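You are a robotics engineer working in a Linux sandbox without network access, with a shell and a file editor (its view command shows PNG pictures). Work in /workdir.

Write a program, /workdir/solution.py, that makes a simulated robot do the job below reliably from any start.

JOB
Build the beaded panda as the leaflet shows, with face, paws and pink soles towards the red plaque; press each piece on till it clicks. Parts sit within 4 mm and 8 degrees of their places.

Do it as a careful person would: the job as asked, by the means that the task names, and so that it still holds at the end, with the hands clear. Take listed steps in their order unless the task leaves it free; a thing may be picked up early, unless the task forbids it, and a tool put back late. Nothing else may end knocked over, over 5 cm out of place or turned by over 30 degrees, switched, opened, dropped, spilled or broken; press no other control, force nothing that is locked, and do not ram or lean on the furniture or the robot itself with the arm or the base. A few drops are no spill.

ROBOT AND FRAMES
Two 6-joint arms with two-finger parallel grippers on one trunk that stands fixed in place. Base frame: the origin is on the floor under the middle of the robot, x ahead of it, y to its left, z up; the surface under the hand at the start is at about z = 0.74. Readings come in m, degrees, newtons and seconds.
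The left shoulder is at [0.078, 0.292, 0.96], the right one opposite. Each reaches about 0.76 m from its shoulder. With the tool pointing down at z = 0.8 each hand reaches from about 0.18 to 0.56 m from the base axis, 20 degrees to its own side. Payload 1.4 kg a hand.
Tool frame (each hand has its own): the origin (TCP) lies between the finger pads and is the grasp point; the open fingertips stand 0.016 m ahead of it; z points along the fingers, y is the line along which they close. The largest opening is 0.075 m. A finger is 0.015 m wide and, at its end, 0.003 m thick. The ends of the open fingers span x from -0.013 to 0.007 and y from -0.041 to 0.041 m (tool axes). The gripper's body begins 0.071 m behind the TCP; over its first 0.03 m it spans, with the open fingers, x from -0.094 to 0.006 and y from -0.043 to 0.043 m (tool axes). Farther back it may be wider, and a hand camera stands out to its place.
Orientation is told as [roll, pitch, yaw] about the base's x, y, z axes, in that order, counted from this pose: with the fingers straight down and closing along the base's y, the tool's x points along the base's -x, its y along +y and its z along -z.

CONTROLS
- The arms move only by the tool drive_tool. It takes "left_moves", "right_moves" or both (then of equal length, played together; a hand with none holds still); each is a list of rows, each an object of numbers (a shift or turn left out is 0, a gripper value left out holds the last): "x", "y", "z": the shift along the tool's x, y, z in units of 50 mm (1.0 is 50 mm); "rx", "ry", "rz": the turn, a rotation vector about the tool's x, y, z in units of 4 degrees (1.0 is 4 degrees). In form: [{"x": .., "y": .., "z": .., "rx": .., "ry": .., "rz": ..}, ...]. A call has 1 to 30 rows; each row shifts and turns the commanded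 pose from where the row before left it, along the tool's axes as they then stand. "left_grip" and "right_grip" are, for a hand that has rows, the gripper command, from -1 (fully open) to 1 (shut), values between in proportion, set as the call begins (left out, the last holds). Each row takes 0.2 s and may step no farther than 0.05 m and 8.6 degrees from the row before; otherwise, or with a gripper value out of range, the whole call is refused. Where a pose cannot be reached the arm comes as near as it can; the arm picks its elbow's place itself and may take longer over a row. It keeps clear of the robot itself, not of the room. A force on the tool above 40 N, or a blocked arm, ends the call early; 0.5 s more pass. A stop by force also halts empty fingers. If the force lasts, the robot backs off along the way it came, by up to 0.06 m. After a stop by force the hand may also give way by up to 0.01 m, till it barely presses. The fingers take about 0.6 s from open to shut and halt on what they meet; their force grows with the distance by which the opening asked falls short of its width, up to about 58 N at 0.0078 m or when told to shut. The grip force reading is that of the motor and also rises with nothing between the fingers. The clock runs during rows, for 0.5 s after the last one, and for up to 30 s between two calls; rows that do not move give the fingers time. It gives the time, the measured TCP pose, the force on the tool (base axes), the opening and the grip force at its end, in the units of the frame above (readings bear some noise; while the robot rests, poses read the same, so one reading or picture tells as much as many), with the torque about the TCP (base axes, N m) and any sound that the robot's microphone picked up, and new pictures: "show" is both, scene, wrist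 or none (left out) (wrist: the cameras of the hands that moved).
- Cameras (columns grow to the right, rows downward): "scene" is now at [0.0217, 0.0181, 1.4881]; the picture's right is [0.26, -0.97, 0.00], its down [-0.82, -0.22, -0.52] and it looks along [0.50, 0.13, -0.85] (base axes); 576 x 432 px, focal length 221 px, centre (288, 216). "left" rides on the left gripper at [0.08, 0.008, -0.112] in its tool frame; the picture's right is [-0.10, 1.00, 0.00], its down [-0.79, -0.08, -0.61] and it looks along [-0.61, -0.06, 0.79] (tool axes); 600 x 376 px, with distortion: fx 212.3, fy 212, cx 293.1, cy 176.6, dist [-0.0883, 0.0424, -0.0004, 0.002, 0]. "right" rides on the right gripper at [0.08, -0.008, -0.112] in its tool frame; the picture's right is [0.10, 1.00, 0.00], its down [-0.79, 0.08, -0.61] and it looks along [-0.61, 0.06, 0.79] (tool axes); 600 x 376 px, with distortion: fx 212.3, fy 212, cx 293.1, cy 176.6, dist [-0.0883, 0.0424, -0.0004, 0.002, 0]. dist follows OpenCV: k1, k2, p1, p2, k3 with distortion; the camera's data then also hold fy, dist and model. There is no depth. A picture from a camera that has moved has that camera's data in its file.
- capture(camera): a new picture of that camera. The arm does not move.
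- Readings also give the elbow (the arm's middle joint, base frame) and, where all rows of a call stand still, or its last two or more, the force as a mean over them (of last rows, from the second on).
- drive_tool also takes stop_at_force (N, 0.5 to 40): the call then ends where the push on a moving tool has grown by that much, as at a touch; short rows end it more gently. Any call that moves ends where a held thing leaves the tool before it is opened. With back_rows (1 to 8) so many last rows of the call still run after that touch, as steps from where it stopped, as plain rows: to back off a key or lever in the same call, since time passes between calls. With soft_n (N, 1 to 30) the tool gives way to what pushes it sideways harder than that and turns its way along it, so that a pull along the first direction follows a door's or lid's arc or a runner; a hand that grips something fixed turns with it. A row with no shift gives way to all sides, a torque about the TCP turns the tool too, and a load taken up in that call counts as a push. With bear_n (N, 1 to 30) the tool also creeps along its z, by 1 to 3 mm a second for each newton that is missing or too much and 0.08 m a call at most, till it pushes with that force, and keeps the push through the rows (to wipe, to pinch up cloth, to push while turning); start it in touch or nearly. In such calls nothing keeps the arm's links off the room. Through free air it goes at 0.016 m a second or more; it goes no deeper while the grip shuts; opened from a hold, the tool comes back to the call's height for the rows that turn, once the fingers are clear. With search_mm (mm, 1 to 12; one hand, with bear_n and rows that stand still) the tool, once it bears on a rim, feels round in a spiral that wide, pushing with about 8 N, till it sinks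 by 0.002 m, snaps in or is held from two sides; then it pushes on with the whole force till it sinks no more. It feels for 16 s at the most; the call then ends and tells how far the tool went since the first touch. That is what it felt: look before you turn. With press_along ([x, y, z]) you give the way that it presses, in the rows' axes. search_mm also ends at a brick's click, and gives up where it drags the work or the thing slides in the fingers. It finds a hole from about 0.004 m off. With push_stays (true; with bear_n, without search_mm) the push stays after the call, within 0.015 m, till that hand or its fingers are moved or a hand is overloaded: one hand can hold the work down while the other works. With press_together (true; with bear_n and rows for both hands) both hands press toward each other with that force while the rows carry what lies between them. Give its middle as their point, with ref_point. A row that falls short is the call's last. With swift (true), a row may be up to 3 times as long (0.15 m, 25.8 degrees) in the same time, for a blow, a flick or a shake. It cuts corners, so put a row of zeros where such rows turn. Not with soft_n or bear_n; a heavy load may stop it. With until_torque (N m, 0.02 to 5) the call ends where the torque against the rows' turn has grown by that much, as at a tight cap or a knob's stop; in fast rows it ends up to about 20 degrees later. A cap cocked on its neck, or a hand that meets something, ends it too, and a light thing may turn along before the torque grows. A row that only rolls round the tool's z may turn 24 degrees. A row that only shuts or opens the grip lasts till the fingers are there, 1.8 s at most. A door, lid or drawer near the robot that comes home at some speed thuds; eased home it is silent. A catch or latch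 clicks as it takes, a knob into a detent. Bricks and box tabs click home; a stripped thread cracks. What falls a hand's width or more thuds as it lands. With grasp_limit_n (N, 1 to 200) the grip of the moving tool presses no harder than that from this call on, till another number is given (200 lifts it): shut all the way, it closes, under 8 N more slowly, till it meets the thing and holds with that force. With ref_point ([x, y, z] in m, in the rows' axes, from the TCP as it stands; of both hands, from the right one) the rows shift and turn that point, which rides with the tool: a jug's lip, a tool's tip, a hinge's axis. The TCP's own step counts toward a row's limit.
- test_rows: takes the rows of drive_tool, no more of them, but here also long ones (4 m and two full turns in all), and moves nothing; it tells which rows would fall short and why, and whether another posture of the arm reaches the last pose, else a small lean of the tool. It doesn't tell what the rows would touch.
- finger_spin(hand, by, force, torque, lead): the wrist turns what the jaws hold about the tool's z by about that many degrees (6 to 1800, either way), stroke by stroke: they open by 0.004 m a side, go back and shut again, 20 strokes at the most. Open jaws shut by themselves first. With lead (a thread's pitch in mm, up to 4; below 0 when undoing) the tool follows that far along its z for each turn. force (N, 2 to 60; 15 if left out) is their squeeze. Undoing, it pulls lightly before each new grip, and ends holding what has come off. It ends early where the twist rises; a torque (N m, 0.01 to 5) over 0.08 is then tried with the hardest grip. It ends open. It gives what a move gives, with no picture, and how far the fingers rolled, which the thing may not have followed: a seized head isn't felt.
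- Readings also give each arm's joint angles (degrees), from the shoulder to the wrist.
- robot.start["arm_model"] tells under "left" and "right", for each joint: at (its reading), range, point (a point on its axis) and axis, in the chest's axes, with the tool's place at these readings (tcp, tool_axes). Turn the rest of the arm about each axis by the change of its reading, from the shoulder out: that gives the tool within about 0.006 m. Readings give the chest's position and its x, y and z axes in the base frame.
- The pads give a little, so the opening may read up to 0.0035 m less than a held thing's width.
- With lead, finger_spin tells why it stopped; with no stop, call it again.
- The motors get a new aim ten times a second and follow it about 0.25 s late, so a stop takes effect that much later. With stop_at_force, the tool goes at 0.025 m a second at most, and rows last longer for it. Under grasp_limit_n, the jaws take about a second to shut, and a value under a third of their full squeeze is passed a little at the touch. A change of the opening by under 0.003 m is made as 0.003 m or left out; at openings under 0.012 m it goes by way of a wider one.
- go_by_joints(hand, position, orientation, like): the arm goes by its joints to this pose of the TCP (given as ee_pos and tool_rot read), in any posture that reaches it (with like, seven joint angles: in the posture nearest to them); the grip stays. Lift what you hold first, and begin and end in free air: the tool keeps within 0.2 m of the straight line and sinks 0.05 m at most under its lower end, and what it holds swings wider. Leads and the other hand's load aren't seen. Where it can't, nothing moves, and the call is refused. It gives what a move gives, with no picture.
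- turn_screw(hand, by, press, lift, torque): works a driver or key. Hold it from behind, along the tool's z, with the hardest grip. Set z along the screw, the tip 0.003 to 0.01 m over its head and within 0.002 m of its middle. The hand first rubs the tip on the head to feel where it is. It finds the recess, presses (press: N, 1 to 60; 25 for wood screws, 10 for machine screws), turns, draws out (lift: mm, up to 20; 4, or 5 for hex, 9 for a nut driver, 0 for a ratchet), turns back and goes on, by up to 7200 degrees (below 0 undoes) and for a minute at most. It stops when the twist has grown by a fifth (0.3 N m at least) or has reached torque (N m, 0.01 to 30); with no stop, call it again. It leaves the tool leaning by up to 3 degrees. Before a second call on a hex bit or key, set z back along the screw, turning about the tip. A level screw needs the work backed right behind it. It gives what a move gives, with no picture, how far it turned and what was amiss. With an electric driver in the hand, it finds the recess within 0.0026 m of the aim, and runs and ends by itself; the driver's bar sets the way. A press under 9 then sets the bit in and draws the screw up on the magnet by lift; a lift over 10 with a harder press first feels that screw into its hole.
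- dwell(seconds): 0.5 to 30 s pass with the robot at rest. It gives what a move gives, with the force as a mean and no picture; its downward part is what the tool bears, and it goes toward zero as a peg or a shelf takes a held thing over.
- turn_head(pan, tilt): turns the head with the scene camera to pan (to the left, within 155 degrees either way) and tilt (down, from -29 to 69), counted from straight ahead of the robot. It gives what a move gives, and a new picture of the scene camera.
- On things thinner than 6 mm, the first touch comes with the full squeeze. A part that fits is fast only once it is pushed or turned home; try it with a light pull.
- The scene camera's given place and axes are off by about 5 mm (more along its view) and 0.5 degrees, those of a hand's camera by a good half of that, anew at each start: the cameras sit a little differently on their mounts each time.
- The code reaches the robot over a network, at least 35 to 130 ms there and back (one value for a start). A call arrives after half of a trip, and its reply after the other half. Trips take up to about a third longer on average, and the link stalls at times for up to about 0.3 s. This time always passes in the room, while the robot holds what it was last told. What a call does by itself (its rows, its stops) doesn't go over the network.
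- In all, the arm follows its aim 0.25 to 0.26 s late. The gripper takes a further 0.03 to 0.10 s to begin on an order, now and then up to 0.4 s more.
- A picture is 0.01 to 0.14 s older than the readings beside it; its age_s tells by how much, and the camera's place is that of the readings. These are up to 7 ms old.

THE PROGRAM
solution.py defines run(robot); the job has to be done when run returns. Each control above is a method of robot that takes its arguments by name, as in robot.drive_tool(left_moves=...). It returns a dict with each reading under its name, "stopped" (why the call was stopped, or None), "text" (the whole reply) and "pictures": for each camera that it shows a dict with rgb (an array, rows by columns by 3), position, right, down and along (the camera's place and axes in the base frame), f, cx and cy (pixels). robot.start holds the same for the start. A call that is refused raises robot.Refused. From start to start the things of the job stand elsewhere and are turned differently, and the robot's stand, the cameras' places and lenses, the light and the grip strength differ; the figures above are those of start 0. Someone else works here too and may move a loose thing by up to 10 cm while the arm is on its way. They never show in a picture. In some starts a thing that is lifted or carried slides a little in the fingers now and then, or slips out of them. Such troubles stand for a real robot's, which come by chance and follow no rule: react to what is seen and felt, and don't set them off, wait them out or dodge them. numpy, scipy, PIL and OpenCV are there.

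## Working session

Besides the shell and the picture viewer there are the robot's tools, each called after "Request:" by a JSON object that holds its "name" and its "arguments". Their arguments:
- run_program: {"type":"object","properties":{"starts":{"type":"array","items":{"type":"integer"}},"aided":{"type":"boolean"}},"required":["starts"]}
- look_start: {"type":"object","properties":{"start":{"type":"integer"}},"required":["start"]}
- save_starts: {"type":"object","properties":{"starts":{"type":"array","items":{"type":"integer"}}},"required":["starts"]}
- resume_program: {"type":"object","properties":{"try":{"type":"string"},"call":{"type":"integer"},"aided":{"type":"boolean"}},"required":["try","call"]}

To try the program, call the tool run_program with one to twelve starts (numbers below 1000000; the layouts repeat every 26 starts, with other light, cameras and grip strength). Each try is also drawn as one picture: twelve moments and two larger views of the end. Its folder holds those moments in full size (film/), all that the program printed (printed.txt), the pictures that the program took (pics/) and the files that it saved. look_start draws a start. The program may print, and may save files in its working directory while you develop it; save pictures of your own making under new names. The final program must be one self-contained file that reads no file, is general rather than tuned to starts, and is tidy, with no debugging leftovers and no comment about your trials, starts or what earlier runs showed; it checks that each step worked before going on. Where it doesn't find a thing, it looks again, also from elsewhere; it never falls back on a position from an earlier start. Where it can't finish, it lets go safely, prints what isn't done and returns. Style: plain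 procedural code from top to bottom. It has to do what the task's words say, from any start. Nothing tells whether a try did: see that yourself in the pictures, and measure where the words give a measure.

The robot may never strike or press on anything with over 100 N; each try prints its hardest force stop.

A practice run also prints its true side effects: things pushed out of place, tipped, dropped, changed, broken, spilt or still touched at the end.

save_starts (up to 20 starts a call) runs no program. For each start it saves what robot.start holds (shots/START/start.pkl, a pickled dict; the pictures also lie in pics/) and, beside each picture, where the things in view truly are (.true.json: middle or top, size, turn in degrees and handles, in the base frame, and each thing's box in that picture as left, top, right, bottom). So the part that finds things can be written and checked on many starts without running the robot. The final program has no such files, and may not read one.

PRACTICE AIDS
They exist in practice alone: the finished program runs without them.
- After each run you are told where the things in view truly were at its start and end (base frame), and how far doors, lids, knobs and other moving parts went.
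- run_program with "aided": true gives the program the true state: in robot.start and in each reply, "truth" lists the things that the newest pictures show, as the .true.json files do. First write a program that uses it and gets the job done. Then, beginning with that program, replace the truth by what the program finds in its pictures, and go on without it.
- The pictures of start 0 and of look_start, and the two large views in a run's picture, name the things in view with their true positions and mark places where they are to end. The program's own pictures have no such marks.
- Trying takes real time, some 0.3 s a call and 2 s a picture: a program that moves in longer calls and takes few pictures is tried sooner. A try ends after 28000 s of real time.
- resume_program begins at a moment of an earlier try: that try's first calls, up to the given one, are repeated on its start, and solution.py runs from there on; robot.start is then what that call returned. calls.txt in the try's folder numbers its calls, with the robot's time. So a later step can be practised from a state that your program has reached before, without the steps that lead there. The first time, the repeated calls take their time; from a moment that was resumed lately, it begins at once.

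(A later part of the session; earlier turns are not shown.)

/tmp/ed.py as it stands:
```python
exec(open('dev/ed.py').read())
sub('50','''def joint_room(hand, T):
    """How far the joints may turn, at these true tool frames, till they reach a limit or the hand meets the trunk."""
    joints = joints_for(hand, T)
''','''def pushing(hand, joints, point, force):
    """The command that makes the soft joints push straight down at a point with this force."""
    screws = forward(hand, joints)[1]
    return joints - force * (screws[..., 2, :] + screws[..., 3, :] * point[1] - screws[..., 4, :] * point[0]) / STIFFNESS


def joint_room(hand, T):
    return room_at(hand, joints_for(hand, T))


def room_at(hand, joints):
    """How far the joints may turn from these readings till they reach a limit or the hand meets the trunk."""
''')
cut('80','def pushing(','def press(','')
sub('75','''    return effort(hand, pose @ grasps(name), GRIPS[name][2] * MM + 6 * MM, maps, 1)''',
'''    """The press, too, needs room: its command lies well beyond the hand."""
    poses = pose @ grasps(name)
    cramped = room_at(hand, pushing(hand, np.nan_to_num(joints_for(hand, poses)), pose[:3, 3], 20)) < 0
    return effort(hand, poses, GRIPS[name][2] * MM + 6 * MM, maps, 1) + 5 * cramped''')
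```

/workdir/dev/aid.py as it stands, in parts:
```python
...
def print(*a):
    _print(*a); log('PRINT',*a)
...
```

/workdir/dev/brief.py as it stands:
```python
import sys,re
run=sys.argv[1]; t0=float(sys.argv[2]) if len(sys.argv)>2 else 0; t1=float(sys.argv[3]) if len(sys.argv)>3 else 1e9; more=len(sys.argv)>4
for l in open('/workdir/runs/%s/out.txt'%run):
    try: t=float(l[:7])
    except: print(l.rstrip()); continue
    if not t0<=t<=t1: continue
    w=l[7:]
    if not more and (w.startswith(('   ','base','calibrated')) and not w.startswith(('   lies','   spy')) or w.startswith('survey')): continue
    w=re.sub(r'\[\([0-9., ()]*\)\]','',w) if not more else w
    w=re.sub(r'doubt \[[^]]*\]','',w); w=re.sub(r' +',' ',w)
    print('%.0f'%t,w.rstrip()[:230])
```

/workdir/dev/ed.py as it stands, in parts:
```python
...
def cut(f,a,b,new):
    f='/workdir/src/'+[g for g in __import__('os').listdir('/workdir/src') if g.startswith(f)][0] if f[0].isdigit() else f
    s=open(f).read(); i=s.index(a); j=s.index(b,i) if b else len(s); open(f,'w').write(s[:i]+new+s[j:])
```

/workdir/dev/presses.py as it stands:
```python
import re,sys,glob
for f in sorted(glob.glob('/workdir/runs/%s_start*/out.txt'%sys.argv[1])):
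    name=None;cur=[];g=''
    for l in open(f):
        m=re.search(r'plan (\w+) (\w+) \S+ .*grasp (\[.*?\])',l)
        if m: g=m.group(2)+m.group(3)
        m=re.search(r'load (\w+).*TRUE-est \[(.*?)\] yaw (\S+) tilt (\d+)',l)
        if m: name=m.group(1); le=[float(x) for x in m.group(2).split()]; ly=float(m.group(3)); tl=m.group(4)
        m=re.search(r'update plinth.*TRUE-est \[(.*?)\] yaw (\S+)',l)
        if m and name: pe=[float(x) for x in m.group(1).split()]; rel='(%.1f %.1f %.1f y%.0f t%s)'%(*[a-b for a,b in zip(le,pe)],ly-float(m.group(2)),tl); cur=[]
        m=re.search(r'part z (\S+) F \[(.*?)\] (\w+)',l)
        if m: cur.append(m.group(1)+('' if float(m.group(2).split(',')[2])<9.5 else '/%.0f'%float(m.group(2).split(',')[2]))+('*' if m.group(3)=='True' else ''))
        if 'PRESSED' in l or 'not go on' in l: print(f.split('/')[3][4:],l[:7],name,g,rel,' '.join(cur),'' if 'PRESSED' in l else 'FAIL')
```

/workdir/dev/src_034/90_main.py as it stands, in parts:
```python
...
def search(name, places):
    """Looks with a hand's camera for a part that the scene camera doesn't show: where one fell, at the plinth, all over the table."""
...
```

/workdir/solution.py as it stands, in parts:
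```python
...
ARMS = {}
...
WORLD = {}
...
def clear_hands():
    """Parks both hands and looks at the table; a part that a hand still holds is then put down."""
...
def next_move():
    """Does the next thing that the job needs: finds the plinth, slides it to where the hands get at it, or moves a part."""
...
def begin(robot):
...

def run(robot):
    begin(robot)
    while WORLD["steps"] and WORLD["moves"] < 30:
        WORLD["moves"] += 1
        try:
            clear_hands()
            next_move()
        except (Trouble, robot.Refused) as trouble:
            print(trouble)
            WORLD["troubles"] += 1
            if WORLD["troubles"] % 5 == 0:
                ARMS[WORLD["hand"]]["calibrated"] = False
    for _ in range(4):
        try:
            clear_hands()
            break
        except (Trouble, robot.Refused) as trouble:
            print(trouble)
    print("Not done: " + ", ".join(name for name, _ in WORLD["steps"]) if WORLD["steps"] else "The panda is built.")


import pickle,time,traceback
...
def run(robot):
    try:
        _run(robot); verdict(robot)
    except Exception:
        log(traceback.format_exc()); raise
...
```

```bash
cd /workdir; for d in runs/034_*; do echo $d $(tail -1 $d/out.txt | cut -c1-220); done; python dev/presses.py 034 | tail -30; python dev/brief.py 034_start70 350 750 | cut -c1-200
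```

```text
runs/034_start60 1191.0 RESULT ok body 0.6/-0 foot 1.1/-1 foot 1.3/0 tail 1.6/0 yoke 0.6/-1 head 0.7/-3 ear 1.0/-0 ear 1.0/0 stalk 1.1/0 sprig 1.0/1
runs/034_start61 1261.3 RESULT ok body 0.0/-0 foot 1.0/-1 foot 1.0/0 tail unseen yoke 0.7/0 head 0.8/0 ear 1.0/-0 ear 1.4/0 stalk 1.0/-0 sprig 1.0/-0
runs/034_start62 1162.9 RESULT ok body 0.2/0 foot 1.3/1 foot 1.4/2 tail 1.1/-0 yoke 0.8/0 head 0.3/-2 ear 1.1/0 ear 1.0/0 stalk 1.5/0 sprig 2.1/0
runs/034_start63 1353.1 RESULT ok body 0.4/0 foot 1.2/1 foot 0.7/-2 tail 1.4/0 yoke 0.8/0 head 0.4/-3 ear 1.1/0 ear 1.2/0 stalk 0.4/-0 sprig 0.4/-0
runs/034_start64 1750.6 RESULT ok body 0.2/-0 foot 1.3/0 foot 1.4/0 tail 1.3/-0 yoke 0.5/1 head 1.5/-1 ear 2.6/-0 ear 1.1/0 stalk 1.2/-0 sprig 0.5/-1
runs/034_start65 1611.5 RESULT ok body 0.1/-0 foot 1.2/-1 foot 1.1/0 tail 1.9/-0 yoke 0.9/0 head 1.3/1 ear 1.7/-0 ear 2.2/0 stalk 1.1/0 sprig 2.2/3
runs/034_start66 1346.2 RESULT ok body 0.1/0 foot 1.2/0 foot 1.2/-1 tail 1.7/-0 yoke 0.5/0 head 0.8/0 ear 0.3/-0 ear 1.2/-0 stalk 1.0/-0 sprig 1.2/1
runs/034_start67 1143.1 RESULT ok body 0.8/-0 foot 1.8/-3 foot 1.8/-1 tail unseen yoke 0.5/-1 head 0.9/-1 ear 0.4/-0 ear 0.5/-0 stalk 0.7/-0 sprig 0.5/-2
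runs/034_start68 1358.5 RESULT ok body 0.8/0 foot 1.1/-2 foot 0.3/-1 tail 1.6/-0 yoke 0.8/-2 head 1.4/-1 ear 1.9/0 ear 1.0/0 stalk 0.2/0 sprig 0.6/0
runs/034_start69 1171.7 RESULT ok body 0.4/0 foot 1.2/-1 foot 1.7/-1 tail 1.6/0 yoke 0.6/0 head 0.8/1 ear 1.7/0 ear 0.9/0 stalk 1.3/0 sprig 1.9/1
runs/034_start70 1337.0 RESULT ok body 0.6/0 foot 1.5/-3 foot 1.0/1 tail 1.7/0 yoke 0.5/0 head 0.9/-1 ear 1.3/0 ear 1.2/-0 stalk 1.0/0 sprig 0.3/-1
runs/034_start71 1128.4 RESULT ok body 0.6/0 foot 0.7/-2 foot 1.4/-2 tail 1.3/-0 yoke 0.6/-1 head 0.3/0 ear 1.2/-0 ear 0.8/0 stalk 1.4/0 sprig 1.9/-1
start69  294.8  foot right[-34.1  40. ] (2.4 0.2 -0.4 y-0 t1) 0.0 -0.6 -1.8* 
start69  394.8  foot left[94.1  0. ] (0.7 4.0 -0.6 y-1 t0) 2.1 0.6/13 -0.6/14* 
start69  500.8  tail left[-90.  20.] (0.0 1.3 -1.9 y1 t0) 1.1 -0.1/11 -1.6/14* 
start69  591.6  yoke left[-111.6   20. ] (-0.1 1.5 -2.9 y0 t1) 1.9 0.6/12 -0.3/15 -1.1/15* 
start69  758.0  head left[86.4 10. ] (-0.1 3.7 -2.0 y0 t0) 7.2 5.6/10 3.0/15 -0.6/14* 
start69  862.3  ear left[-105.   40.] (-2.6 2.7 -3.8 y1 t0) 2.3 0.0/12 -1.5/14* 
start69  969.3  ear left[-15.  20.] (-2.1 1.4 -3.0 y1 t1) 3.3 1.3/11 0.3/11* 
start69 1064.1  stalk left[20.7 20. ] (-5.2 2.0 -0.9 y0 t0) -0.3 -1.8/11 -2.4/13* 
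start69 1160.2  sprig left[-2. 40.] (-5.8 -0.2 -0.6 y0 t1) 0.2 -1.3 -1.8/10 -2.8* 
start70  115.3  body left[-0. 10.] (-0.6 -1.1 -0.2 y-0 t1) 0.3 -0.7/13 -1.4/17 -2.2/17* 
start70  208.3  foot left[-71.9   0. ] (-1.2 1.1 -0.1 y2 t0) -0.7 -1.6/11 -3.5/16* 
start70  304.0  foot left[81.4 10. ] (-1.1 3.0 -0.5 y-2 t1) -0.3 -1.0/11 -2.5/18* 
start70  472.9  tail left[-105.   30.] (0.1 -0.1 -0.4 y-0 t0)  FAIL
start70  697.7  tail left[-75.  20.] (0.9 0.4 -2.4 y1 t1) -2.3 -3.9/11* 
start70  859.5  yoke left[29.9 20. ] (0.8 -0.3 -1.8 y1 t1) 0.1 -1.0/11 -2.4/15* 
start70  950.0  head left[-94.7  10. ] (-2.4 -3.0 -0.7 y-0 t0) 4.8 3.6/11 1.5/17 -2.5/15* 
start70 1044.4  ear left[-45.  20.] (-0.8 1.7 -1.4 y-1 t1) 0.6 -1.1/13 -2.0/15* 
start70 1139.0  ear left[-30.  10.] (-2.0 0.7 1.3 y-0 t1) -0.2 -1.9/11 -3.4/16* 
start70 1234.3  stalk left[24.4 10. ] (-1.5 -2.5 0.7 y1 t0) -2.5 -3.5/13 -5.0/15* 
start70 1326.3  sprig left[ -9.3 -20. ] (1.5 -1.6 -0.5 y-1 t0) -4.1 -6.6/12* 
start71  150.1  body left[ 0. 10.] (1.1 1.1 -0.4 y-0 t1) 1.4 1.0/11 -0.3/17* 
start71  243.7  foot left[-33.6  20. ] (-0.3 -1.3 -0.2 y-1 t0) 1.4 0.9/13 -0.3/18* 
start71  483.5  foot left[-145.8   30. ] (5.0 2.6 -2.6 y-2 t0) -1.2 -2.0/10 -3.2/12* 
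start71  580.8  tail left[75. 10.] (0.3 1.6 -0.5 y0 t0) 1.0 -0.2/12* 
start71  663.0  yoke left[12.4 10. ] (3.5 0.5 -3.1 y-1 t0) 2.2 1.8/14 1.8/18 0.9/23* 
start71  740.8  head left[-0. 20.] (2.7 2.3 -2.2 y-0 t1) 6.8 5.6/10 0.1/15* 
start71  823.3  ear left[60. 10.] (0.6 1.0 -1.7 y-0 t0) 2.6 2.0/11 0.7/16* 
start71  921.1  ear left[-0. 10.] (2.0 1.9 -1.0 y0 t0) 1.0 0.3/12 -1.2/17* 
start71 1023.9  stalk left[ 5.3 30. ] (1.9 1.3 -0.3 y15 t0) -1.0 -1.8/12 -3.0/13* 
start71 1117.1  sprig left[ 28.5 -20. ] (1.9 0.1 -3.3 y-0 t0) 1.7 0.7/13 -0.6/16* 
352 located left tail [344.6 139.9 740.6] yaw -0.0 TRUE-est [-7.6 -1.9 -0.6] yaw 0.0 tilt 0
352 plan tail left 2.2 (-12, 44, 22) grasp [-105. 30.] [-12. 44. 22.] yaw 0.0 tilt 0 -> 0
473 PRINT the tail does not go on
516 put down [ 315. -155. 740.] yaw 0.0 0
528 plan tail left 2.2 (-12, 44, 22) grasp [-105. 30.] [-12. 44. 22.] yaw 0.0 tilt 0 -> 0
566 located left tail [ 315.4 -157.9 739.7] yaw 0.0 TRUE-est [-5.4 -3.1 0.3] yaw -0.0 tilt 0
566 plan tail left 1.5 (-12, 44, 22) grasp [-90. 20.] [-12. 44. 22.] yaw 0.0 tilt 0 -> 0
571 PRINT the tail has been moved
581 plan tail left 3.1 (-12, 44, 22) grasp [-105. 30.] [-12. 44. 22.] yaw 15.0 tilt 0 -> 0
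625 located left tail [ 258.6 -204.6 740.1] yaw -0.0 TRUE-est [-6.6 -3.4 -0.1] yaw 0.0 tilt 0
625 plan tail left 2.4 (-12, 44, 22) grasp [-75. 20.] [-12. 44. 22.] yaw -15.0 tilt 0 -> 0
698 PRESSED ON [-12. 44. 22.] yaw -15.0
708 plan yoke left 4.5 None grasp [9. 0.] [367. -39. 740.] yaw 120.0 tilt 0 -> 0
742 located left yoke [289.9 99.2 741. ] yaw -81.9 TRUE-est [-7.5 -2. -1. ] yaw -0.1 tilt 0
742 plan yoke left 4.3 None grasp [8.1 0. ] [367. -39. 740.] yaw 120.0 tilt 0 -> 0
```

```bash
cd /workdir; awk '$1>=352 && $1<=474' runs/034_start70/out.txt | cut -c1-220 | head -70
```

```text
 352.2 located left tail [344.6 139.9 740.6] yaw -0.0 doubt [0.6 0.7 0.9 0.4 0.4 0.8] [(1.0, 2), (1.0, 1), (1.0, 2), (0.83, 2)] TRUE-est [-7.6 -1.9 -0.6] yaw 0.0 tilt 0
 352.2 plan tail left 2.2 (-12, 44, 22) grasp [-105.   30.] [-12.  44.  22.] yaw 0.0 tilt 0 -> 0
 355.6    update tail [345.3 140.7 740.4] yaw 0.1 vs track [0.7 0.8 0. ] match 0.77 n 26 strain 1 TRUE-est [-8.3 -2.7 -0.4] yaw -0.1 tilt 0
 359.5    sink to 16.0 True off [-0.5  0.5 16.3] F [-0.5, -1.4, 0.8]
 360.3    update tail [345.7 140.3 740.6] yaw 0.1 vs track [1.1 0.4 0.1] match 0.67 n 27 strain 0 TRUE-est [-8.7 -2.3 -0.6] yaw -0.1 tilt 0
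 362.2    sink to 0.0 True off [-0.2 -0.5  0.2] F [0.6, 0.6, 1.4]
 367.3    load tail w 18.4 shift(tool) [-0.  -0.1 -0.1] turn(tool) [-0. -0.  0.] match 0.71 n 14 TRUE-est [-9.2 -3.  -1.1] yaw -0.2 tilt 0
 375.1    update plinth [483.7 263.5 740.6] yaw 24.9 vs track [0.8 0.7 0.2] match 0.79 n 144 strain 1 TRUE-est [-8.7 -2.5 -0.6] yaw 0.1 tilt 0
 380.0    sink to 18.0 True off [-0.3 -0.4 18.4] F [0.1, -0.2, -0.2]
 380.8    update plinth [484.1 264.  740.5] yaw 25.0 vs track [1.2 1.  0.1] match 0.75 n 128 strain 1 TRUE-est [-9.1 -3.  -0.5] yaw 0.0 tilt 0
 381.8    sink to 12.0 True off [-1.3  0.1 11.2] F [0.2, -0.4, 0.2]
 387.8    sink to -2.0 False off [-0.3 -0.1  6.5] F [-1.1, 1.0, 6.0]
 390.0    update plinth [484.3 264.1 740.4] yaw 25.0 vs track [ 1.3  1.1 -0.1] match 0.72 n 124 strain 1 TRUE-est [-9.3 -3.1 -0.4] yaw 0.0 tilt 0
 394.8    sink to -2.0 False off [ 1.4 -0.4 10. ] F [0.0, -0.2, 0.4]
 397.0    update plinth [484.5 265.1 740.4] yaw 25.1 vs track [ 1.5  2.  -0.1] match 0.73 n 130 strain 3 TRUE-est [-9.5 -4.1 -0.4] yaw -0.1 tilt 0
 401.6    sink to -2.0 False off [1.2 0.1 6.6] F [-1.2, 1.8, 6.5]
 404.1    update plinth [484.2 264.2 740.4] yaw 25.0 vs track [ 1.2  1.1 -0.1] match 0.71 n 115 strain 1 TRUE-est [-9.2 -3.2 -0.4] yaw 0.0 tilt 0
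 411.2    sink to -2.0 False off [ 0.6 -0.4  6.2] F [-0.8, 1.1, 5.6]
 413.6    update plinth [484.4 264.7 740.4] yaw 25.0 vs track [ 1.4  1.5 -0.2] match 0.70 n 122 strain 1 TRUE-est [-9.4 -3.7 -0.4] yaw 0.0 tilt 0
 418.5    sink to -2.0 False off [2.4 0.2 9.8] F [-0.1, 0.9, 0.6]
 420.7    update plinth [484.8 264.7 740.6] yaw 25.0 vs track [ 1.7  1.5 -0. ] match 0.67 n 126 strain 1 TRUE-est [-9.8 -3.7 -0.6] yaw 0.0 tilt 0
 427.1    sink to -2.0 False off [1.9 0.3 6.3] F [-1.0, -0.5, 3.8]
 429.5    update plinth [483.9 263.9 740.3] yaw 24.9 vs track [ 0.9  0.7 -0.3] match 0.73 n 124 strain 1 TRUE-est [-8.9 -2.9 -0.3] yaw 0.1 tilt 0
 434.3    sink to -2.0 False off [2.5 0.  8.7] F [0.2, -0.4, 1.0]
 436.6    update plinth [484.4 264.2 740.5] yaw 25.0 vs track [ 1.3  1.1 -0.1] match 0.69 n 122 strain 0 TRUE-est [-9.4 -3.2 -0.5] yaw 0.0 tilt 0
 441.4    sink to -2.0 False off [ 1.5  0.1 10.5] F [-0.4, -0.2, -0.3]
 444.4    update plinth [484.4 264.4 740.5] yaw 25.0 vs track [ 1.3  1.2 -0.1] match 0.73 n 131 strain 1 TRUE-est [-9.4 -3.4 -0.5] yaw 0.0 tilt 0
 450.0    sink to -2.0 False off [ 0.2 -0.2  6.3] F [-2.8, 0.2, 5.5]
 452.5    update plinth [484.2 264.4 740.5] yaw 25.0 vs track [ 1.1  1.1 -0.2] match 0.71 n 109 strain 1 TRUE-est [-9.2 -3.4 -0.5] yaw 0.0 tilt 0
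 458.2    sink to -2.0 False off [ 1.7 -0.1  7.5] F [1.2, 0.2, 0.2]
 459.7       press moved [-1.   0.9 -0.9] [ 0.   0.1 -0.1] part z 6.6 F [0.4, 0.7, 4.3] False
 461.3       press moved [-1.8  2.2 -2. ] [ 0.3  0.3 -0.2] part z 5.4 F [0.8, 0.5, 10.0] False
 462.8       press moved [-2.4  2.4 -2.5] [ 0.6  0.4 -0.4] part z 5.0 F [0.4, 0.8, 15.7] False
 464.4       press moved [-2.8  1.2 -2.8] [ 0.8  0.2 -0.5] part z 4.7 F [-0.5, 0.5, 15.4] False
 466.6       press moved [-2.6  1.1 -2.9] [ 0.8  0.  -0.9] part z 4.7 F [0.0, 0.2, 15.9] False
 469.1       press moved [-2.3  1.2 -2.9] [ 0.7  0.  -1.1] part z 4.6 F [-0.2, 0.2, 16.5] False
 472.9    update plinth [484.3 263.9 740.7] yaw 24.9 vs track [1.2 0.7 0.1] match 0.75 n 122 strain 1 TRUE-est [-9.3 -2.9 -0.7] yaw 0.1 tilt 0
 472.9 PRINT the tail does not go on
```

View /workdir/runs/034_start70/film.png

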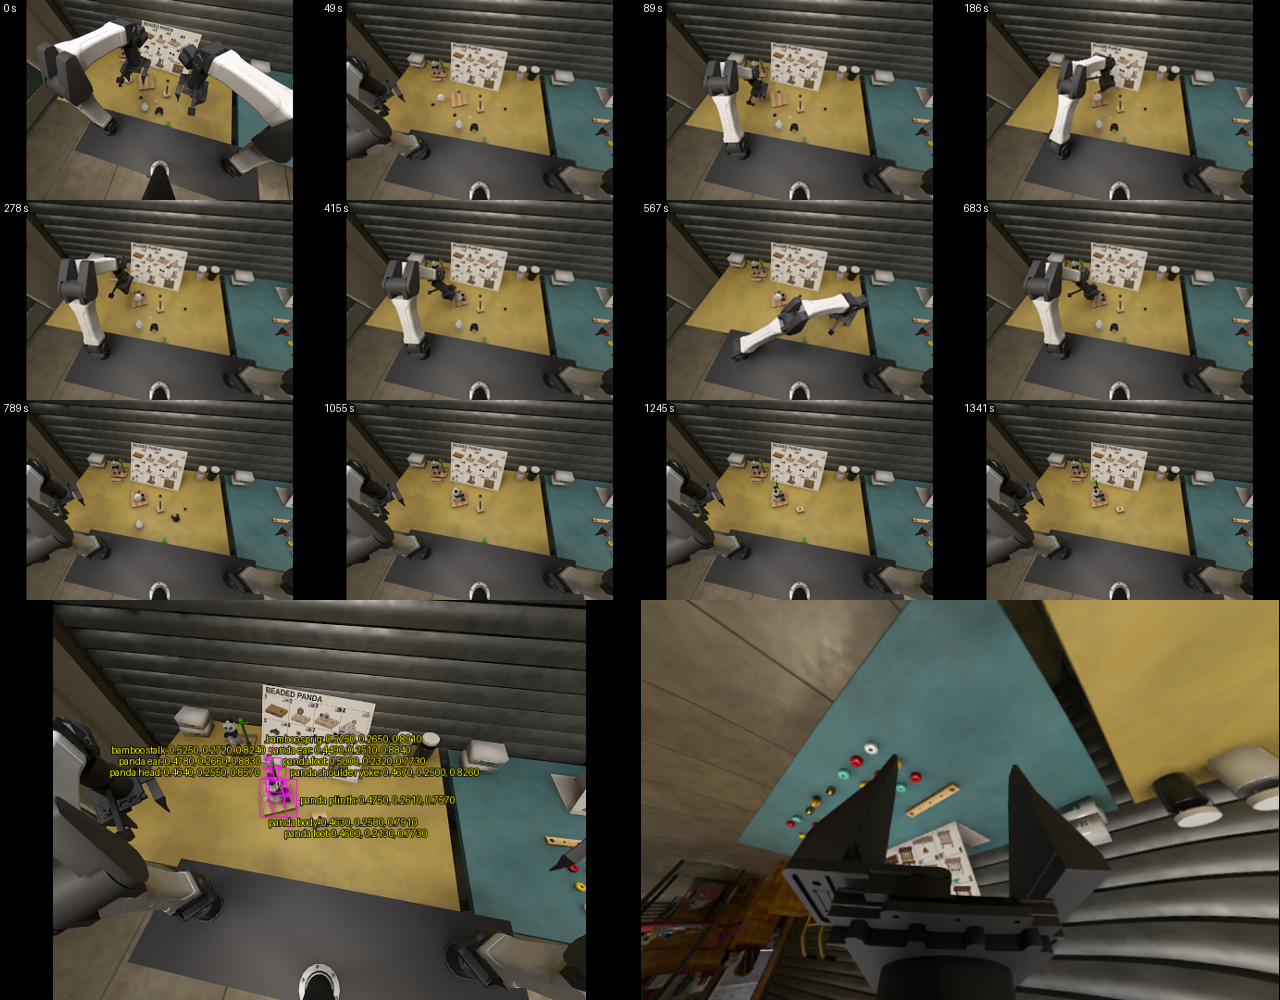

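```bash
cd /workdir; cat src/20_shapes.py src/40_estimate.py src/70_locate.py
```

```text
# ---------------------------------------------------------------- shapes
# A shape is a list of convex pieces, each (corner points, colour). Sizes are written in mm.
# A part's frame lies in the mouth of its hole, z up, with its front towards -y.

def ball(centre, radii, colour, floor=0, ceiling=1000, turn=(0, 0, 0), count=260):
    k = np.arange(count) + 0.5
    z = 1 - 2 * k / count
    rim = np.sqrt(1 - z * z)
    points = carry(frame(centre, np.array(turn) * DEG), np.c_[rim * np.cos(2.4 * k), rim * np.sin(2.4 * k), z] * radii)
    points[:, 2] = points[:, 2].clip(floor, ceiling)
    return points * MM, colour


def drum(x, y, radius, bottom, top, colour):
    angle, z = combos(np.arange(24) * 15 * DEG, [bottom, top]).T
    return np.c_[x + radius * np.cos(angle), y + radius * np.sin(angle), z] * MM, colour


def block(length, width, height, colour, edge=2):
    corners = combos([edge - length / 2, length / 2 - edge], [edge - width / 2, width / 2 - edge], [edge, height - edge])
    return np.vstack([ball(corner, edge, colour, count=60)[0] for corner in corners]), colour


def moved(T, shape):
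    return [(carry(T, points), colour) for points, colour in shape]


def patch(centre, radii, azimuth, elevation, size):
    """Points of a round patch on an ellipsoid, and their normals; the angles are counted from the front."""
    ways = unit(ball((0, 0, 0), 1, "", -1, count=1500)[0])
    ways = ways[ways @ carry(frame(turn=azimuth * DEG * Z) @ frame(turn=-elevation * DEG * X), -Y) > np.cos(size * DEG)]
    return (centre + ways * radii) * MM, unit(ways / radii)


def seat(x, radius, bottom, top, colour):
    return [drum(x, 0, radius, bottom, top, colour), drum(x, 0, 2.3, top, top + 8, colour)]


PLINTH = [block(140, 120, 22, "wood"), drum(50, -13, 9.5, 22, 34, "brass")]
LEAF = [ball((0, -19, 4.5), (4.7, 10.3, 2.6), "green", turn=(-8, 0, 0), count=120)]
SHAPES = {
    "plinth": PLINTH,
    "holder": [block(50, 50, 30, "wood", 1)],
    "body": [ball((0, 0, 24.5), (27.4, 27.4, 27.5), "white", 0, 50)] + seat(0, 12, 48, 50, "white"),
    "foot": [ball((0, 0, 9.4), (11.3, 14.2, 12.4), "soled")],
    "tail": [ball((0, 0, 9), (9.55, 9.55, 9.2), "white")],
    "yoke": [ball((0, 0, 7.5), (24.9, 20.6, 11.3), "black", 0, 19)] + seat(0, 11, 17, 19, "black")
            + [ball((side * 19.1, -20.5, 9.3), (8.7, 17.3, 10.8), "black", turn=(-8, 0, 0)) for side in (1, -1)],
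    "head": [ball((0, 0, 20.7), (26.9, 23.7, 21.8), "white"), ball((0, -22.5, 14.5), (6, 4.5, 4), "white", count=60)]
            + seat(17, 7.6, 26, 42, "white") + seat(-17, 7.6, 26, 42, "white"),
    "ear": [ball((0, 0, 7.1), (10.7, 10.7, 10.6), "black")],
    "stalk": [drum(0, 0, 5.3, 0, 116, "green"), drum(0, 0, 2.3, 116, 124, "green")],
    "sprig": [ball((0, 0, 11.4), (8.1, 8.1, 14.7), "green")]
             + [piece for angle in (-30, 90, 210) for piece in moved(frame(turn=angle * DEG * Z), LEAF)],
}
# Patches of another colour tell where a part's front is.
SPOTS = {"foot": ("pink", [patch((0, 0, 9.4), (10.8, 13.7, 11.9), -2, 14, 44)]), "ear": ("pink", []),
         "head": ("dark", [patch((0, 0, 20.7), (26.4, 23.2, 21.3), side * 27.5, 17, 15) for side in (1, -1)]), "body": ("dark", [])}
PLAIN = ("pink", [])


def finger(side, opening, sections):
    """A finger as convex pieces between cross-sections (z, back, front, thickness), in the tool's frame."""
    rings = [np.array([(x, side * (opening / MM / 2 + y), z) for x in (back, front) for y in (0, thick)]) * MM
             for z, back, front, thick in sections]
    return [(np.vstack(pair), "black") for pair in zip(rings, rings[1:])]


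FINGER_LOOK = [(14.2, -5.1, 7.2, 2.3), (-12.7, -25.5, 7.6, 6.9), (-45, -44.7, 9.4, 18.1)]
FINGER_ROOT = [(-41, -44, 10, 19), (-70, -70, 10, 24)]
PALM = [(combos([-90, 11], [-50, 50], [-56, -170]) * MM, "black")]


def fingers(opening, sections=FINGER_LOOK):
    return finger(1, opening, sections) + finger(-1, opening, sections)


def gripper(opening):
    return fingers(opening) + fingers(opening, FINGER_ROOT) + PALM


def cloud(shape, spacing):
    """Points about this far apart all over a shape's surface."""
    found = [np.zeros((0, 3))]
    for piece, _ in shape:
        hull = ConvexHull(piece)
        faces = piece[hull.simplices]
        area = np.linalg.norm(np.cross(faces[:, 1] - faces[:, 0], faces[:, 2] - faces[:, 0]), axis=1)
        chosen = faces[RANDOM.choice(len(faces), int(4 * hull.area / spacing ** 2), p=area / area.sum())]
        found += [piece, np.einsum("nk,nka->na", RANDOM.dirichlet([0.5] * 3, len(chosen)), chosen)]
    points = np.vstack(found)
    return points[np.unique(np.round(points / spacing).astype(int) @ [1, 1000, 1000000], return_index=True)[1]]


FINGER_SOLID = [(16, -6, 7.5, 2.5), (-12, -26, 8, 7), (-50, -60, 9, 21), (-71, -90, 9, 23)]
FINGER_POINTS = np.vstack([cloud(finger(1, 0, FINGER_SOLID[:2]), 4 * MM), cloud(finger(1, 0, FINGER_SOLID[1:]), 12 * MM)])
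HAND_POINTS = cloud([(combos([-94, 8], [-46, 46], [-71, -101]) * MM, "black"),
                     drum(-44, 0, 36, -140, -101, "black"),
                     ball((-44, 0, -180), (58, 58, 62), "black", -1000, count=30),
                     (combos([0, 70], [-14, 14], [-115, -140]) * MM, "black"),
                     (combos([62, 108], [-26, 26], [-98, -142]) * MM, "black")], 16 * MM)


def hand_points(opening):
    one = FINGER_POINTS + opening / 2 * Y
    return np.vstack([one, one * [1, -1, 1], HAND_POINTS])


# ---------------------------------------------------------------- calibration and tracking
# An arm's errors are 15 numbers: six joint offsets, a shift of its base, and the shift and turn of its camera.
# A track joins the views that one hand took of one thing, and estimates the thing's frame and these errors.

ARMS = {}
PLAY = np.array([0.1, 0.05, 0.05, 0.1, 0.1, 0.1]) * DEG


def spread_of(shift, rise, lean, yaw):
    return np.diag(np.square([shift * MM, shift * MM, rise * MM, lean * DEG, lean * DEG, yaw * DEG]))


def first_errors(hand):
    """What is known of an arm's errors beforehand: its base is set so that the tool is about right over the table."""
    T, screws = forward(hand, backward(hand, frame((0.35, 0.7 * SHOULDER[hand][1], 0.85), np.pi * Y)))
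    mix = np.eye(15)
    mix[6:9, :6] = -(adjoint(frame(-T[:3, 3])) @ screws)[:3]
    size = np.r_[np.array([0.7, 0.7, 0.7, 4, 1, 1]) * DEG, np.array([8, 8, 5, 2, 2, 2.5]) * MM, [0.3 * DEG] * 3]
    return {"errors": np.zeros(15), "spread": mix @ np.diag(size ** 2) @ mix.T}


def sag(joints):
    """How far the shoulder and the wrist give under the arm's weight."""
    shoulder, wrist = 0.65 * (np.sin(joints[..., 1]) - 0.7), -0.7 * np.sin(joints[..., 1:4].sum(-1))
    return np.stack([shoulder, wrist], -1) @ np.eye(6)[[1, 3]] * DEG


def true_tool(hand, joints):
    errors = ARMS[hand]["errors"]
    return frame(errors[6:9]) @ forward(hand, joints + errors[:6] + sag(joints))[0]


def joints_for(hand, T):
    """The joint readings at which the tool truly has these frames."""
    errors = ARMS[hand]["errors"]
    joints = backward(hand, frame(-errors[6:9]) @ T) - errors[:6]
    return joints - sag(joints - sag(joints))


def mount(hand):
    return ARMS[hand]["mount"] @ nudge(ARMS[hand]["errors"][9:])


def new_track(hand, shape, pose, spread, spots=PLAIN):
    arm = ARMS[hand]
    prior = np.zeros((21, 21))
    prior[:15, :15], prior[15:, 15:] = arm["spread"], spread
    return {"hand": hand, "shape": shape, "spots": spots, "views": [], "first": (arm["errors"], pose, np.linalg.inv(prior)),
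            "errors": arm["errors"], "pose": pose, "spread": prior}


def expect(track, joints):
    """The tracked thing's frame in the camera's axes, how it changes with the unknowns, and its scatter."""
    errors = track["errors"]
    T, screws = forward(track["hand"], joints + errors[:6] + sag(joints))
    base = frame(errors[6:9])
    camera = base @ T @ ARMS[track["hand"]]["mount"] @ nudge(errors[9:])
    moves = np.c_[adjoint(base) @ screws, np.eye(6)[:, :3], adjoint(camera)]
    change = np.c_[-adjoint(np.linalg.inv(track["pose"])) @ moves, np.eye(6)]
    scatter = (change[:, :6] * PLAY ** 2) @ change[:, :6].T + spread_of(0.15, 0.15, 0.03, 0.03)
    return np.linalg.inv(camera) @ track["pose"], change, scatter


def solve(track):
    """Fits the thing's frame and the arm's errors to all views; a view that disagrees with the rest counts less."""
    first_errors_, first_pose, trust = track["first"]
    for turn in range(5):
        known = trust.copy()
        pull = -trust @ np.r_[track["errors"] - first_errors_, between(first_pose, track["pose"])]
        for view in track["views"]:
            T, change, scatter = expect(track, view["joints"])
            whiten = np.linalg.inv(np.linalg.cholesky(np.eye(6) + view["rows"] @ scatter @ view["rows"].T))
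            rows = whiten @ view["rows"] @ change
            misses = whiten @ (view["values"] - view["rows"] @ between(view["frame"], T))
            view["strain"] = misses @ misses
            weight = 1 / (1 + view["strain"] / 25) if turn > 1 else 1
            known += weight * rows.T @ rows
            pull += weight * rows.T @ misses
        step = np.linalg.solve(known, pull)
        track["errors"], track["pose"] = track["errors"] + step[:15], track["pose"] @ nudge(step[15:])
    track["spread"] = np.linalg.inv(known)


def observe(track, picture, found=None):
    """Fits the tracked thing in a picture, from where the track expects it or from a frame where it was found."""
    T, change, scatter = expect(track, picture["joints"])
    spread = 2 * (change @ track["spread"] @ change.T + scatter)
    if found is not None:
        T, spread = np.linalg.inv(picture["camera"]) @ found, spread_of(2, 2, 0, 5) + np.diag(np.diag(spread) * [0, 0, 1, 1, 1, 0])
    hiding = moved(np.linalg.inv(mount(track["hand"])), gripper(picture["opening"]) + picture["load"])
    return dict(fit_view(picture, track["shape"], T, spread, hiding, track["spots"]), joints=picture["joints"])


def anchored(track, view):
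    """The thing's frame for moves near the pose of this view, which cancels what the arm's model misses there."""
    T, _, scatter = expect(track, view["joints"])
    rows, misses = view["rows"], view["values"] - view["rows"] @ between(view["frame"], T)
    step = scatter @ rows.T @ np.linalg.solve(rows @ scatter @ rows.T + np.eye(6), misses)
    return true_tool(track["hand"], view["joints"]) @ mount(track["hand"]) @ T @ nudge(step)


def learn_mount(hand, pictures):
    """Finds from the fingers in these pictures how the camera sits on the hand."""
    arm = ARMS[hand]
    nominal, turn = np.linalg.inv(arm["mount"]), adjoint(arm["mount"])
    found = []
    for picture in pictures:
        roots = moved(nominal, fingers(picture["opening"], FINGER_ROOT) + PALM)
        view = fit_view(picture, fingers(picture["opening"]), nominal, turn @ arm["spread"][9:, 9:] @ turn.T, roots)
        if view["match"] > 0.6:
            found.append(between(arm["mount"], np.linalg.inv(view["frame"])))
    if found:
        at_tips = np.linalg.inv(turn)
        arm["errors"] = np.r_[arm["errors"][:9], np.median(found, 0)]
        arm["spread"][9:, 9:] = at_tips @ spread_of(0.4, 0.5, 0.3, 0.3) @ at_tips.T
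    return bool(found)


# ---------------------------------------------------------------- looking closely

def viewpoints(hand, centre, distance, count=2500):
    """Tool frames, clear of everything, from which the camera has a point in view from about this far."""
    bearing = np.arctan2(*(centre - SHOULDER[hand])[1::-1])
    sight = unit(np.c_[RANDOM.uniform(-0.45, 0.45, count), RANDOM.uniform(-0.55, -0.05, count), np.ones(count)])
    ahead = carry(mount(hand), sight * distance * RANDOM.uniform(1, 1.9, (count, 1)))
    poses = pose_of(np.c_[np.zeros((count, 3)), bearing + RANDOM.uniform(-2.1, 2.1, count), RANDOM.uniform(0, 45 * DEG, count)])
    poses[:, :3, 3] = centre - np.einsum("nab,nb->na", poses[:, :3, :3], ahead)
    poses = poses[joint_room(hand, poses) > 6 * DEG][:600]
    doubt = min(0.6 * np.sqrt(ARMS[hand]["spread"][3, 3]), 30 * MM)
    return poses[clearance(raised(poses, -14 * MM - doubt), bulk_of(hand, OPEN), WORLD["airways"][-1:]) > 0][:120]


def next_viewpoint(track, distance, failed):
    """The tool frame from which the camera would learn most about the tracked thing, well away from the pictures that failed."""
    hand, heights = track["hand"], WORLD["maps"][0]
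    marks = cloud(track["shape"], 4 * MM)
    marks = marks[RANDOM.choice(len(marks), 14)]
    placed, centre = carry(track["pose"], marks), carry(track["pose"], marks.mean(0))
    hiding = moved(np.linalg.inv(mount(hand)), gripper(opening_now(hand)) + load_of(hand))
    poses, gains = viewpoints(hand, centre, distance), []
    for T in poses:
        joints, eye = joints_for(hand, T), (T @ mount(hand))[:3, 3]
        M, change, scatter = expect(track, joints)
        seen, lines = carry(M, marks), placed[:, None] + unit(eye - placed)[:, None] * np.arange(20, 120, 6)[:, None] * MM
        free = np.all(lines[..., 2] > heights[cells(lines)] - 3 * MM, 1) | (placed[:, 2] < heights[cells(placed)] - 1 * MM)
        free &= (gap_to(hiding, seen) > 0.03) & (np.abs(seen[:, 0]) < 1.1 * seen[:, 2]) & (seen[:, 1] > -0.75 * seen[:, 2])
        flat = [carry(M @ nudge(step), marks[free]) for step in np.vstack([np.zeros(6), np.eye(6) * 1e-6])]
        flat = np.array([(p[:, :2] / p[:, 2:]).ravel() for p in flat])
        known = (flat[1:] - flat[0]) @ (flat[1:] - flat[0]).T * (120 / 1e-6) ** 2
        gain = np.linalg.slogdet(np.eye(6) + known @ (change @ track["spread"] @ change.T + scatter))[1]
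        gain -= np.linalg.slogdet(np.eye(6) + known @ scatter)[1]
        gain += 3 * np.mean([facing(M, *spot)[1].mean().clip(0, 0.7) for spot in track["spots"][1]] or [0])
        gain -= sum(np.exp(-np.sum((view["joints"] - joints) ** 2) / 0.5) for view in track["views"] + 6 * failed)
        gains.append(gain + 8 * free.mean() - 0.4 * np.abs(joints - joints_now(hand)).max() - 2 * np.hypot(*unit(eye - centre)[:2]) ** 2)
    if not gains:
        raise Trouble("no place to look from")
    return poses[np.argmax(gains)]


def look(track, distance, failed):
    travel(track["hand"], next_viewpoint(track, distance, failed))
    return snapshot(track["hand"])


def follow(hand, shape, spots, pictures, pose, spread, reach):
    """A track of a thing that lies within this reach of a frame in each of these pictures."""
    track = new_track(hand, shape, pose, spread, spots)
    found = [match([picture], shape, spots, pose, reach, [0])[1] for picture in pictures]
    for guesses in (found, [None] * len(found)):
        track["views"] = [view for view in map(observe, [track] * len(found), pictures, guesses) if view["match"] > 0.45]
        solve(track)
    return track


def vote(pictures, shape, spots, pose, reach, turns):
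    """How well the pictures show a shape near a frame, at each of these turns from it."""
    steps = np.linspace(-reach, reach, 41)
    return np.array([np.mean([match_view(picture, shape, spots, pose @ frame(turn=turn * Z), combos(steps, steps, [0])).max()
                              for picture in pictures]) for turn in turns])


def doubt_of(track):
    """How unsure the tracked thing's frame is as the hand sees it: shifts and turns."""
    if not track["views"]:
        return np.full(6, np.inf)
    change = expect(track, track["views"][-1]["joints"])[1]
    return np.sqrt(np.diag(change @ track["spread"] @ change.T))


def missed(thing):
    thing.update(misses=thing["misses"] + 1, known=False, kept=False)
    return Trouble("the " + thing["name"] + " is not where it seemed to be")


def confirm(thing):
    """Marks a thing as known, and strikes out what else seemed to be in its place."""
    thing.update(known=True, kept=part_of(thing["name"]) in WORLD["fallen"])
    points = cloud(shape_of(dict(thing, pose=thing["seen"])), 4 * MM)[:, :2]
    WORLD["things"] = [other for other in WORLD["things"] if other["known"] or np.linalg.norm(points - other["seen"][:2, 3], axis=1).min() > 8 * MM]
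    update_maps()


def locate_part(hand, thing):
    """Looks at a loose thing from several sides, to tell what it is, where it stands and how it is turned."""
    name, pose, pictures, failed, ballots = kinds_like(thing["name"])[0], thing["pose"], [], [], []
    track = new_track(hand, loose_shape(name), pose, spread_of(6, 1.5, 0.3, 15), SPOTS.get(name, PLAIN))
    while len(pictures) < 6 and len(failed) < 2 + min(len(pictures), 2):
        picture = look(track, 0.2 if name in STALKS else 0.14, failed)
        ballot = {kind: vote([picture], loose_shape(kind), SPOTS.get(kind, PLAIN), pose, 22 * MM, turns_of(kind, 10)) for kind in kinds_like(name)}
        if max(each.max() for each in ballot.values()) < 0.42:
            failed.append(picture)
            continue
        pictures, ballots = pictures + [picture], ballots + [ballot]
        votes = {kind: np.mean([each[kind] for each in ballots], 0) for kind in ballot}
        name = max(votes, key=lambda kind: votes[kind].max())
        shape, spots, score, turns = loose_shape(name), SPOTS.get(name, PLAIN), votes[name].max(), turns_of(name, 10)
        turn = turns[np.argmax(votes[name])]
        others = [votes[kind].max() for kind in votes if kind != name]
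        others += list(votes[name][np.cos((turns - turn) * 360 / SYMMETRY.get(name, 1)) < 0.5]) if name != "stalk" else []
        found = match(pictures[-1:], shape, spots, pose, 22 * MM, [turn])[1]
        propped = np.diag(np.square([0, 0, 8 * MM, 8 * DEG, 0, 0])) * (name in LYING)
        track = follow(hand, shape, spots, pictures, found, spread_of(6, 1.5, 0.3, 8 if name in SYMMETRY else 0.5) + propped, 12 * MM)
        doubt = doubt_of(track)
        sure = score > max(others, default=0) + 0.04 and doubt[2] < 1.1 * MM and (name not in SYMMETRY or doubt[5] < 1.8 * DEG)
        if len(track["views"]) >= (2 if sure else 5):
            break
    if len(track["views"]) < 2 or score < 0.45:
        raise missed(thing)
    thing.update(name=name, pose=upright(track["pose"]))
    confirm(thing)
    return track


def locate_base(hand, views, reach, spread):
    """Looks at the plinth, with what is built on it, from several sides."""
    shape, pose, pictures = WORLD["built"], WORLD["base"], []
    track = new_track(hand, shape, pose, spread)
    while len(track["views"]) < views:
        if len(pictures) > 2 * len(track["views"]) + 2:
            WORLD["base_seen"] = None
            raise Trouble("the plinth is not where it seemed to be")
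        pictures.append(look(track, 0.18, [picture for picture in pictures if not any(view["joints"] is picture["joints"] for view in track["views"])]))
        if len(pictures) <= 3:
            turns = combos([0] if WORLD["base_known"] else [0, 90, 180, 270], [-8, -4, 0, 4, 8]).sum(1) * DEG
            turn = turns[np.argmax(vote(pictures, shape, PLAIN, pose, reach, turns))]
            track = follow(hand, shape, PLAIN, pictures, pose @ frame(turn=turn * Z), spread, reach)
        else:
            track["views"] += [view for view in [observe(track, pictures[-1])] if view["match"] > 0.45]
            solve(track)
    WORLD.update(base=upright(track["pose"]), base_known=True)
    update_maps()
    return track, pictures


def calibrate(hand):
    """Learns an arm's errors from many views of the plinth, whose place then holds for both arms."""
    arm, seen = ARMS[hand], WORLD["base_seen"]
    arm.update(first_errors(hand), failures=arm["failures"] + 1)
    learn_mount(hand, [snapshot(hand)])
    track, pictures = locate_base(hand, 7, 45 * MM, spread_of(2, 0.2, 0.05, 2.5))
    park(hand)
    survey()
    if WORLD["base_seen"] is not seen:
        raise Trouble("the plinth has been moved")
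    learn_mount(hand, pictures)
    track = dict(new_track(hand, track["shape"], track["first"][1], spread_of(2, 0.2, 0.05, 2.5)), views=track["views"])
    solve(track)
    arm.update(errors=track["errors"], spread=track["spread"][:15, :15], calibrated=True, failures=0)
```

```bash
cd /workdir; cat src/*.py > /tmp/all.py; python - <<'EOF'
import ast,collections,re
s=open('/tmp/all.py').read(); t=ast.parse(s)
use=collections.Counter(n.id for n in ast.walk(t) if isinstance(n,ast.Name) and isinstance(n.ctx,ast.Load))
defs=[]
for n in t.body:
    if isinstance(n,(ast.FunctionDef,ast.ClassDef)): defs.append(n.name)
    elif isinstance(n,ast.Assign): defs+=[m.id for x in n.targets for m in ast.walk(x) if isinstance(m,ast.Name)]
    elif isinstance(n,(ast.Import,ast.ImportFrom)): defs+=[a.asname or a.name for a in n.names]
print('unused',[d for d in defs if not use[d]]); print('dup',[d for d,c in collections.Counter(defs).items() if c>1])
for f in ast.walk(t):
    if isinstance(f,ast.FunctionDef):
        st={n.id for n in ast.walk(f) if isinstance(n,ast.Name) and isinstance(n.ctx,ast.Store)}|{a.arg for a in f.args.args}
        ld={n.id for n in ast.walk(f) if isinstance(n,ast.Name) and isinstance(n.ctx,ast.Load)}
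        if st-ld-{'_'}: print(f.name,st-ld-{'_'})
print('max line',max(len(l) for l in s.split('\n')), sum(len(l)>150 for l in s.split('\n')), len(s.split('\n')))
print([l for l in s.split('\n') if re.search(r'truth|open\(|trial|debug|\bstart \d',l)])
keys=collections.Counter(re.findall(r'"([a-z_]+)"',s)); print([k for k,c in keys.items() if c==1])
EOF
```

```text
unused ['run']
dup []
max line 158 6 2071
[]
['ignore', 'down', 'along', 'position', 'slack', 'load', '_tool_rot', '_ee_pos', '_grip_width', 'snap', 'heard', 'x', 'y', 'z', 'rx', 'ry', 'rz', '_grip', 'wrist', 'lying', 'rising', 'drooping', 'doubted']
```

```bash
cd /workdir; python -c "
import cv2
im=cv2.imread('runs/034_start65/film.png'); print(im.shape)
cv2.imwrite('/tmp/f65.png',cv2.resize(im[600:,:640],None,fx=2,fy=2,interpolation=cv2.INTER_CUBIC))"; ls runs/034_start65/film | head -20; grep -n doubted src/*.py
```

```text
(1000, 1280, 3)
00_0s.png
01_59s.png
02_169s.png
03_276s.png
04_459s.png
05_582s.png
06_806s.png
07_1020s.png
08_1189s.png
09_1358s.png
10_1580s.png
11_1615s.png
src/72_toppled.py:109:def how_it_lies(pictures, name, centre, doubted):
src/72_toppled.py:118:        scores[:len(erect)] += -3 if doubted else RESTS[name][1]
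src/72_toppled.py:157:    doubted = name == "tail" and WORLD.pop("doubted", False)
src/72_toppled.py:158:    fits = {kind: how_it_lies(apart_from_others, kind, centre, doubted) for kind in kinds_like(name)}
src/80_handle.py:219:    WORLD.update(refusals=WORLD["refusals"] + 1, doubted=name == "tail" and name in WORLD["fallen"])
```

View /tmp/f65.png

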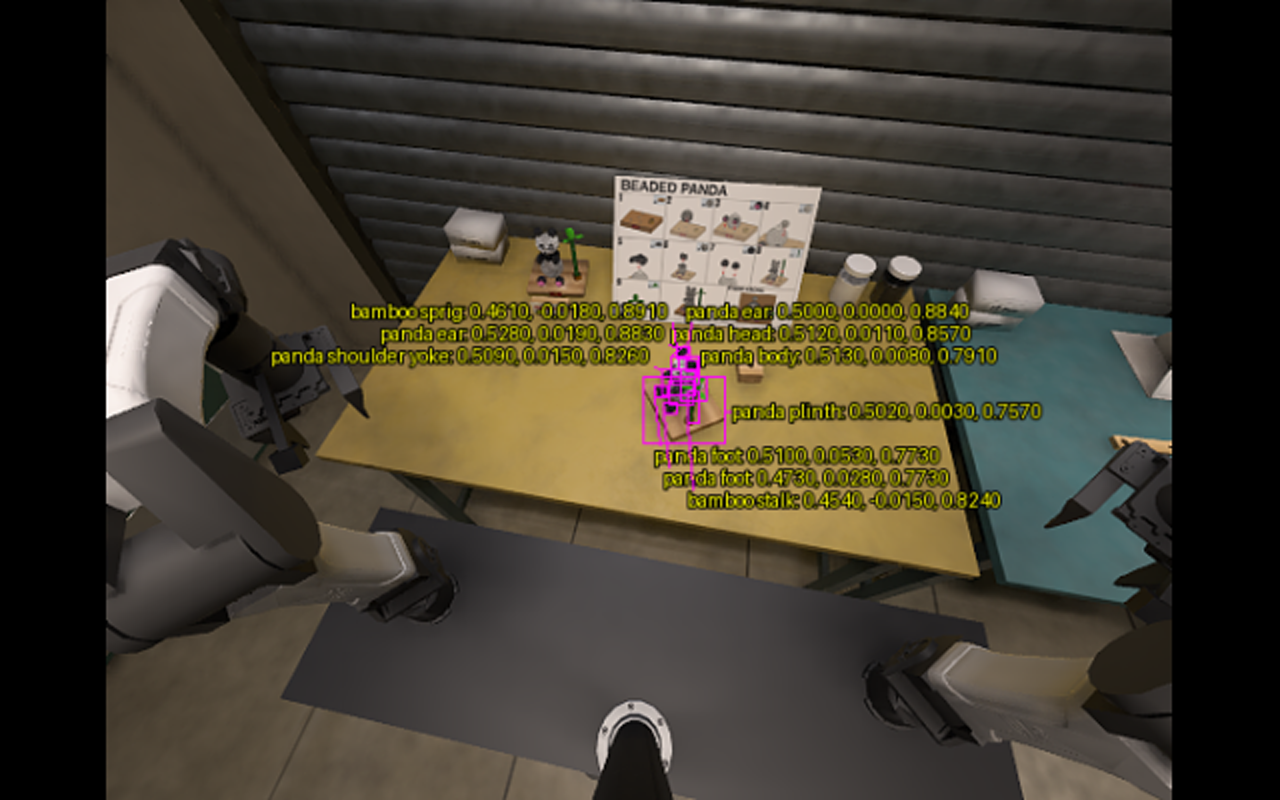

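```bash
cd /workdir; cat > /tmp/p2.py <<'EOF'
exec(open('dev/ed.py').read())
cut('90','def run(robot):',None,'''def run(robot):
    """Builds the panda move by move. Whatever goes wrong in a move, the next one begins with a fresh look at the table."""
    begin(robot)
    while WORLD["steps"] and WORLD["moves"] < 30:
        WORLD["moves"] += 1
        try:
            clear_hands()
            next_move()
        except Exception as trouble:
            print(trouble)
            WORLD["troubles"] += 1
            if WORLD["troubles"] % 5 == 0:
                ARMS[WORLD["hand"]]["calibrated"] = False
    for _ in range(4):
        try:
            clear_hands()
            break
        except Exception as trouble:
            print(trouble)
    print("Not done: " + ", ".join(name for name, _ in WORLD["steps"]) if WORLD["steps"] else "The panda is built.")
''')
s=open('src/10_geometry.py').read()
if not s.startswith('"""'):
    open('src/10_geometry.py','w').write('''"""Builds the beaded panda on its plinth.

The scene camera finds the plinth and the loose parts. Each arm is calibrated on the plinth, and its own camera then
fits models of the parts to their outlines. A part is picked up, checked in the fingers, felt onto its peg and pressed
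till it clicks; only then is its step ticked off. A part that slips or falls is found again, and righted if need be.
"""
'''+s)
EOF
python /tmp/p2.py; cat src/*.py > solution.py; cd /tmp && OMP_NUM_THREADS=1 python -c "
exec(open('/workdir/solution.py').read()); print('imports')"; cd /workdir; cp -r src dev/src_035; head -12 solution.py
```

```text
imports
"""Builds the beaded panda on its plinth.

The scene camera finds the plinth and the loose parts. Each arm is calibrated on the plinth, and its own camera then
fits models of the parts to their outlines. A part is picked up, checked in the fingers, felt onto its peg and pressed
till it clicks; only then is its step ticked off. A part that slips or falls is found again, and righted if need be.
"""
from itertools import islice

import cv2
import numpy as np
from scipy import ndimage
from scipy.spatial import ConvexHull
```

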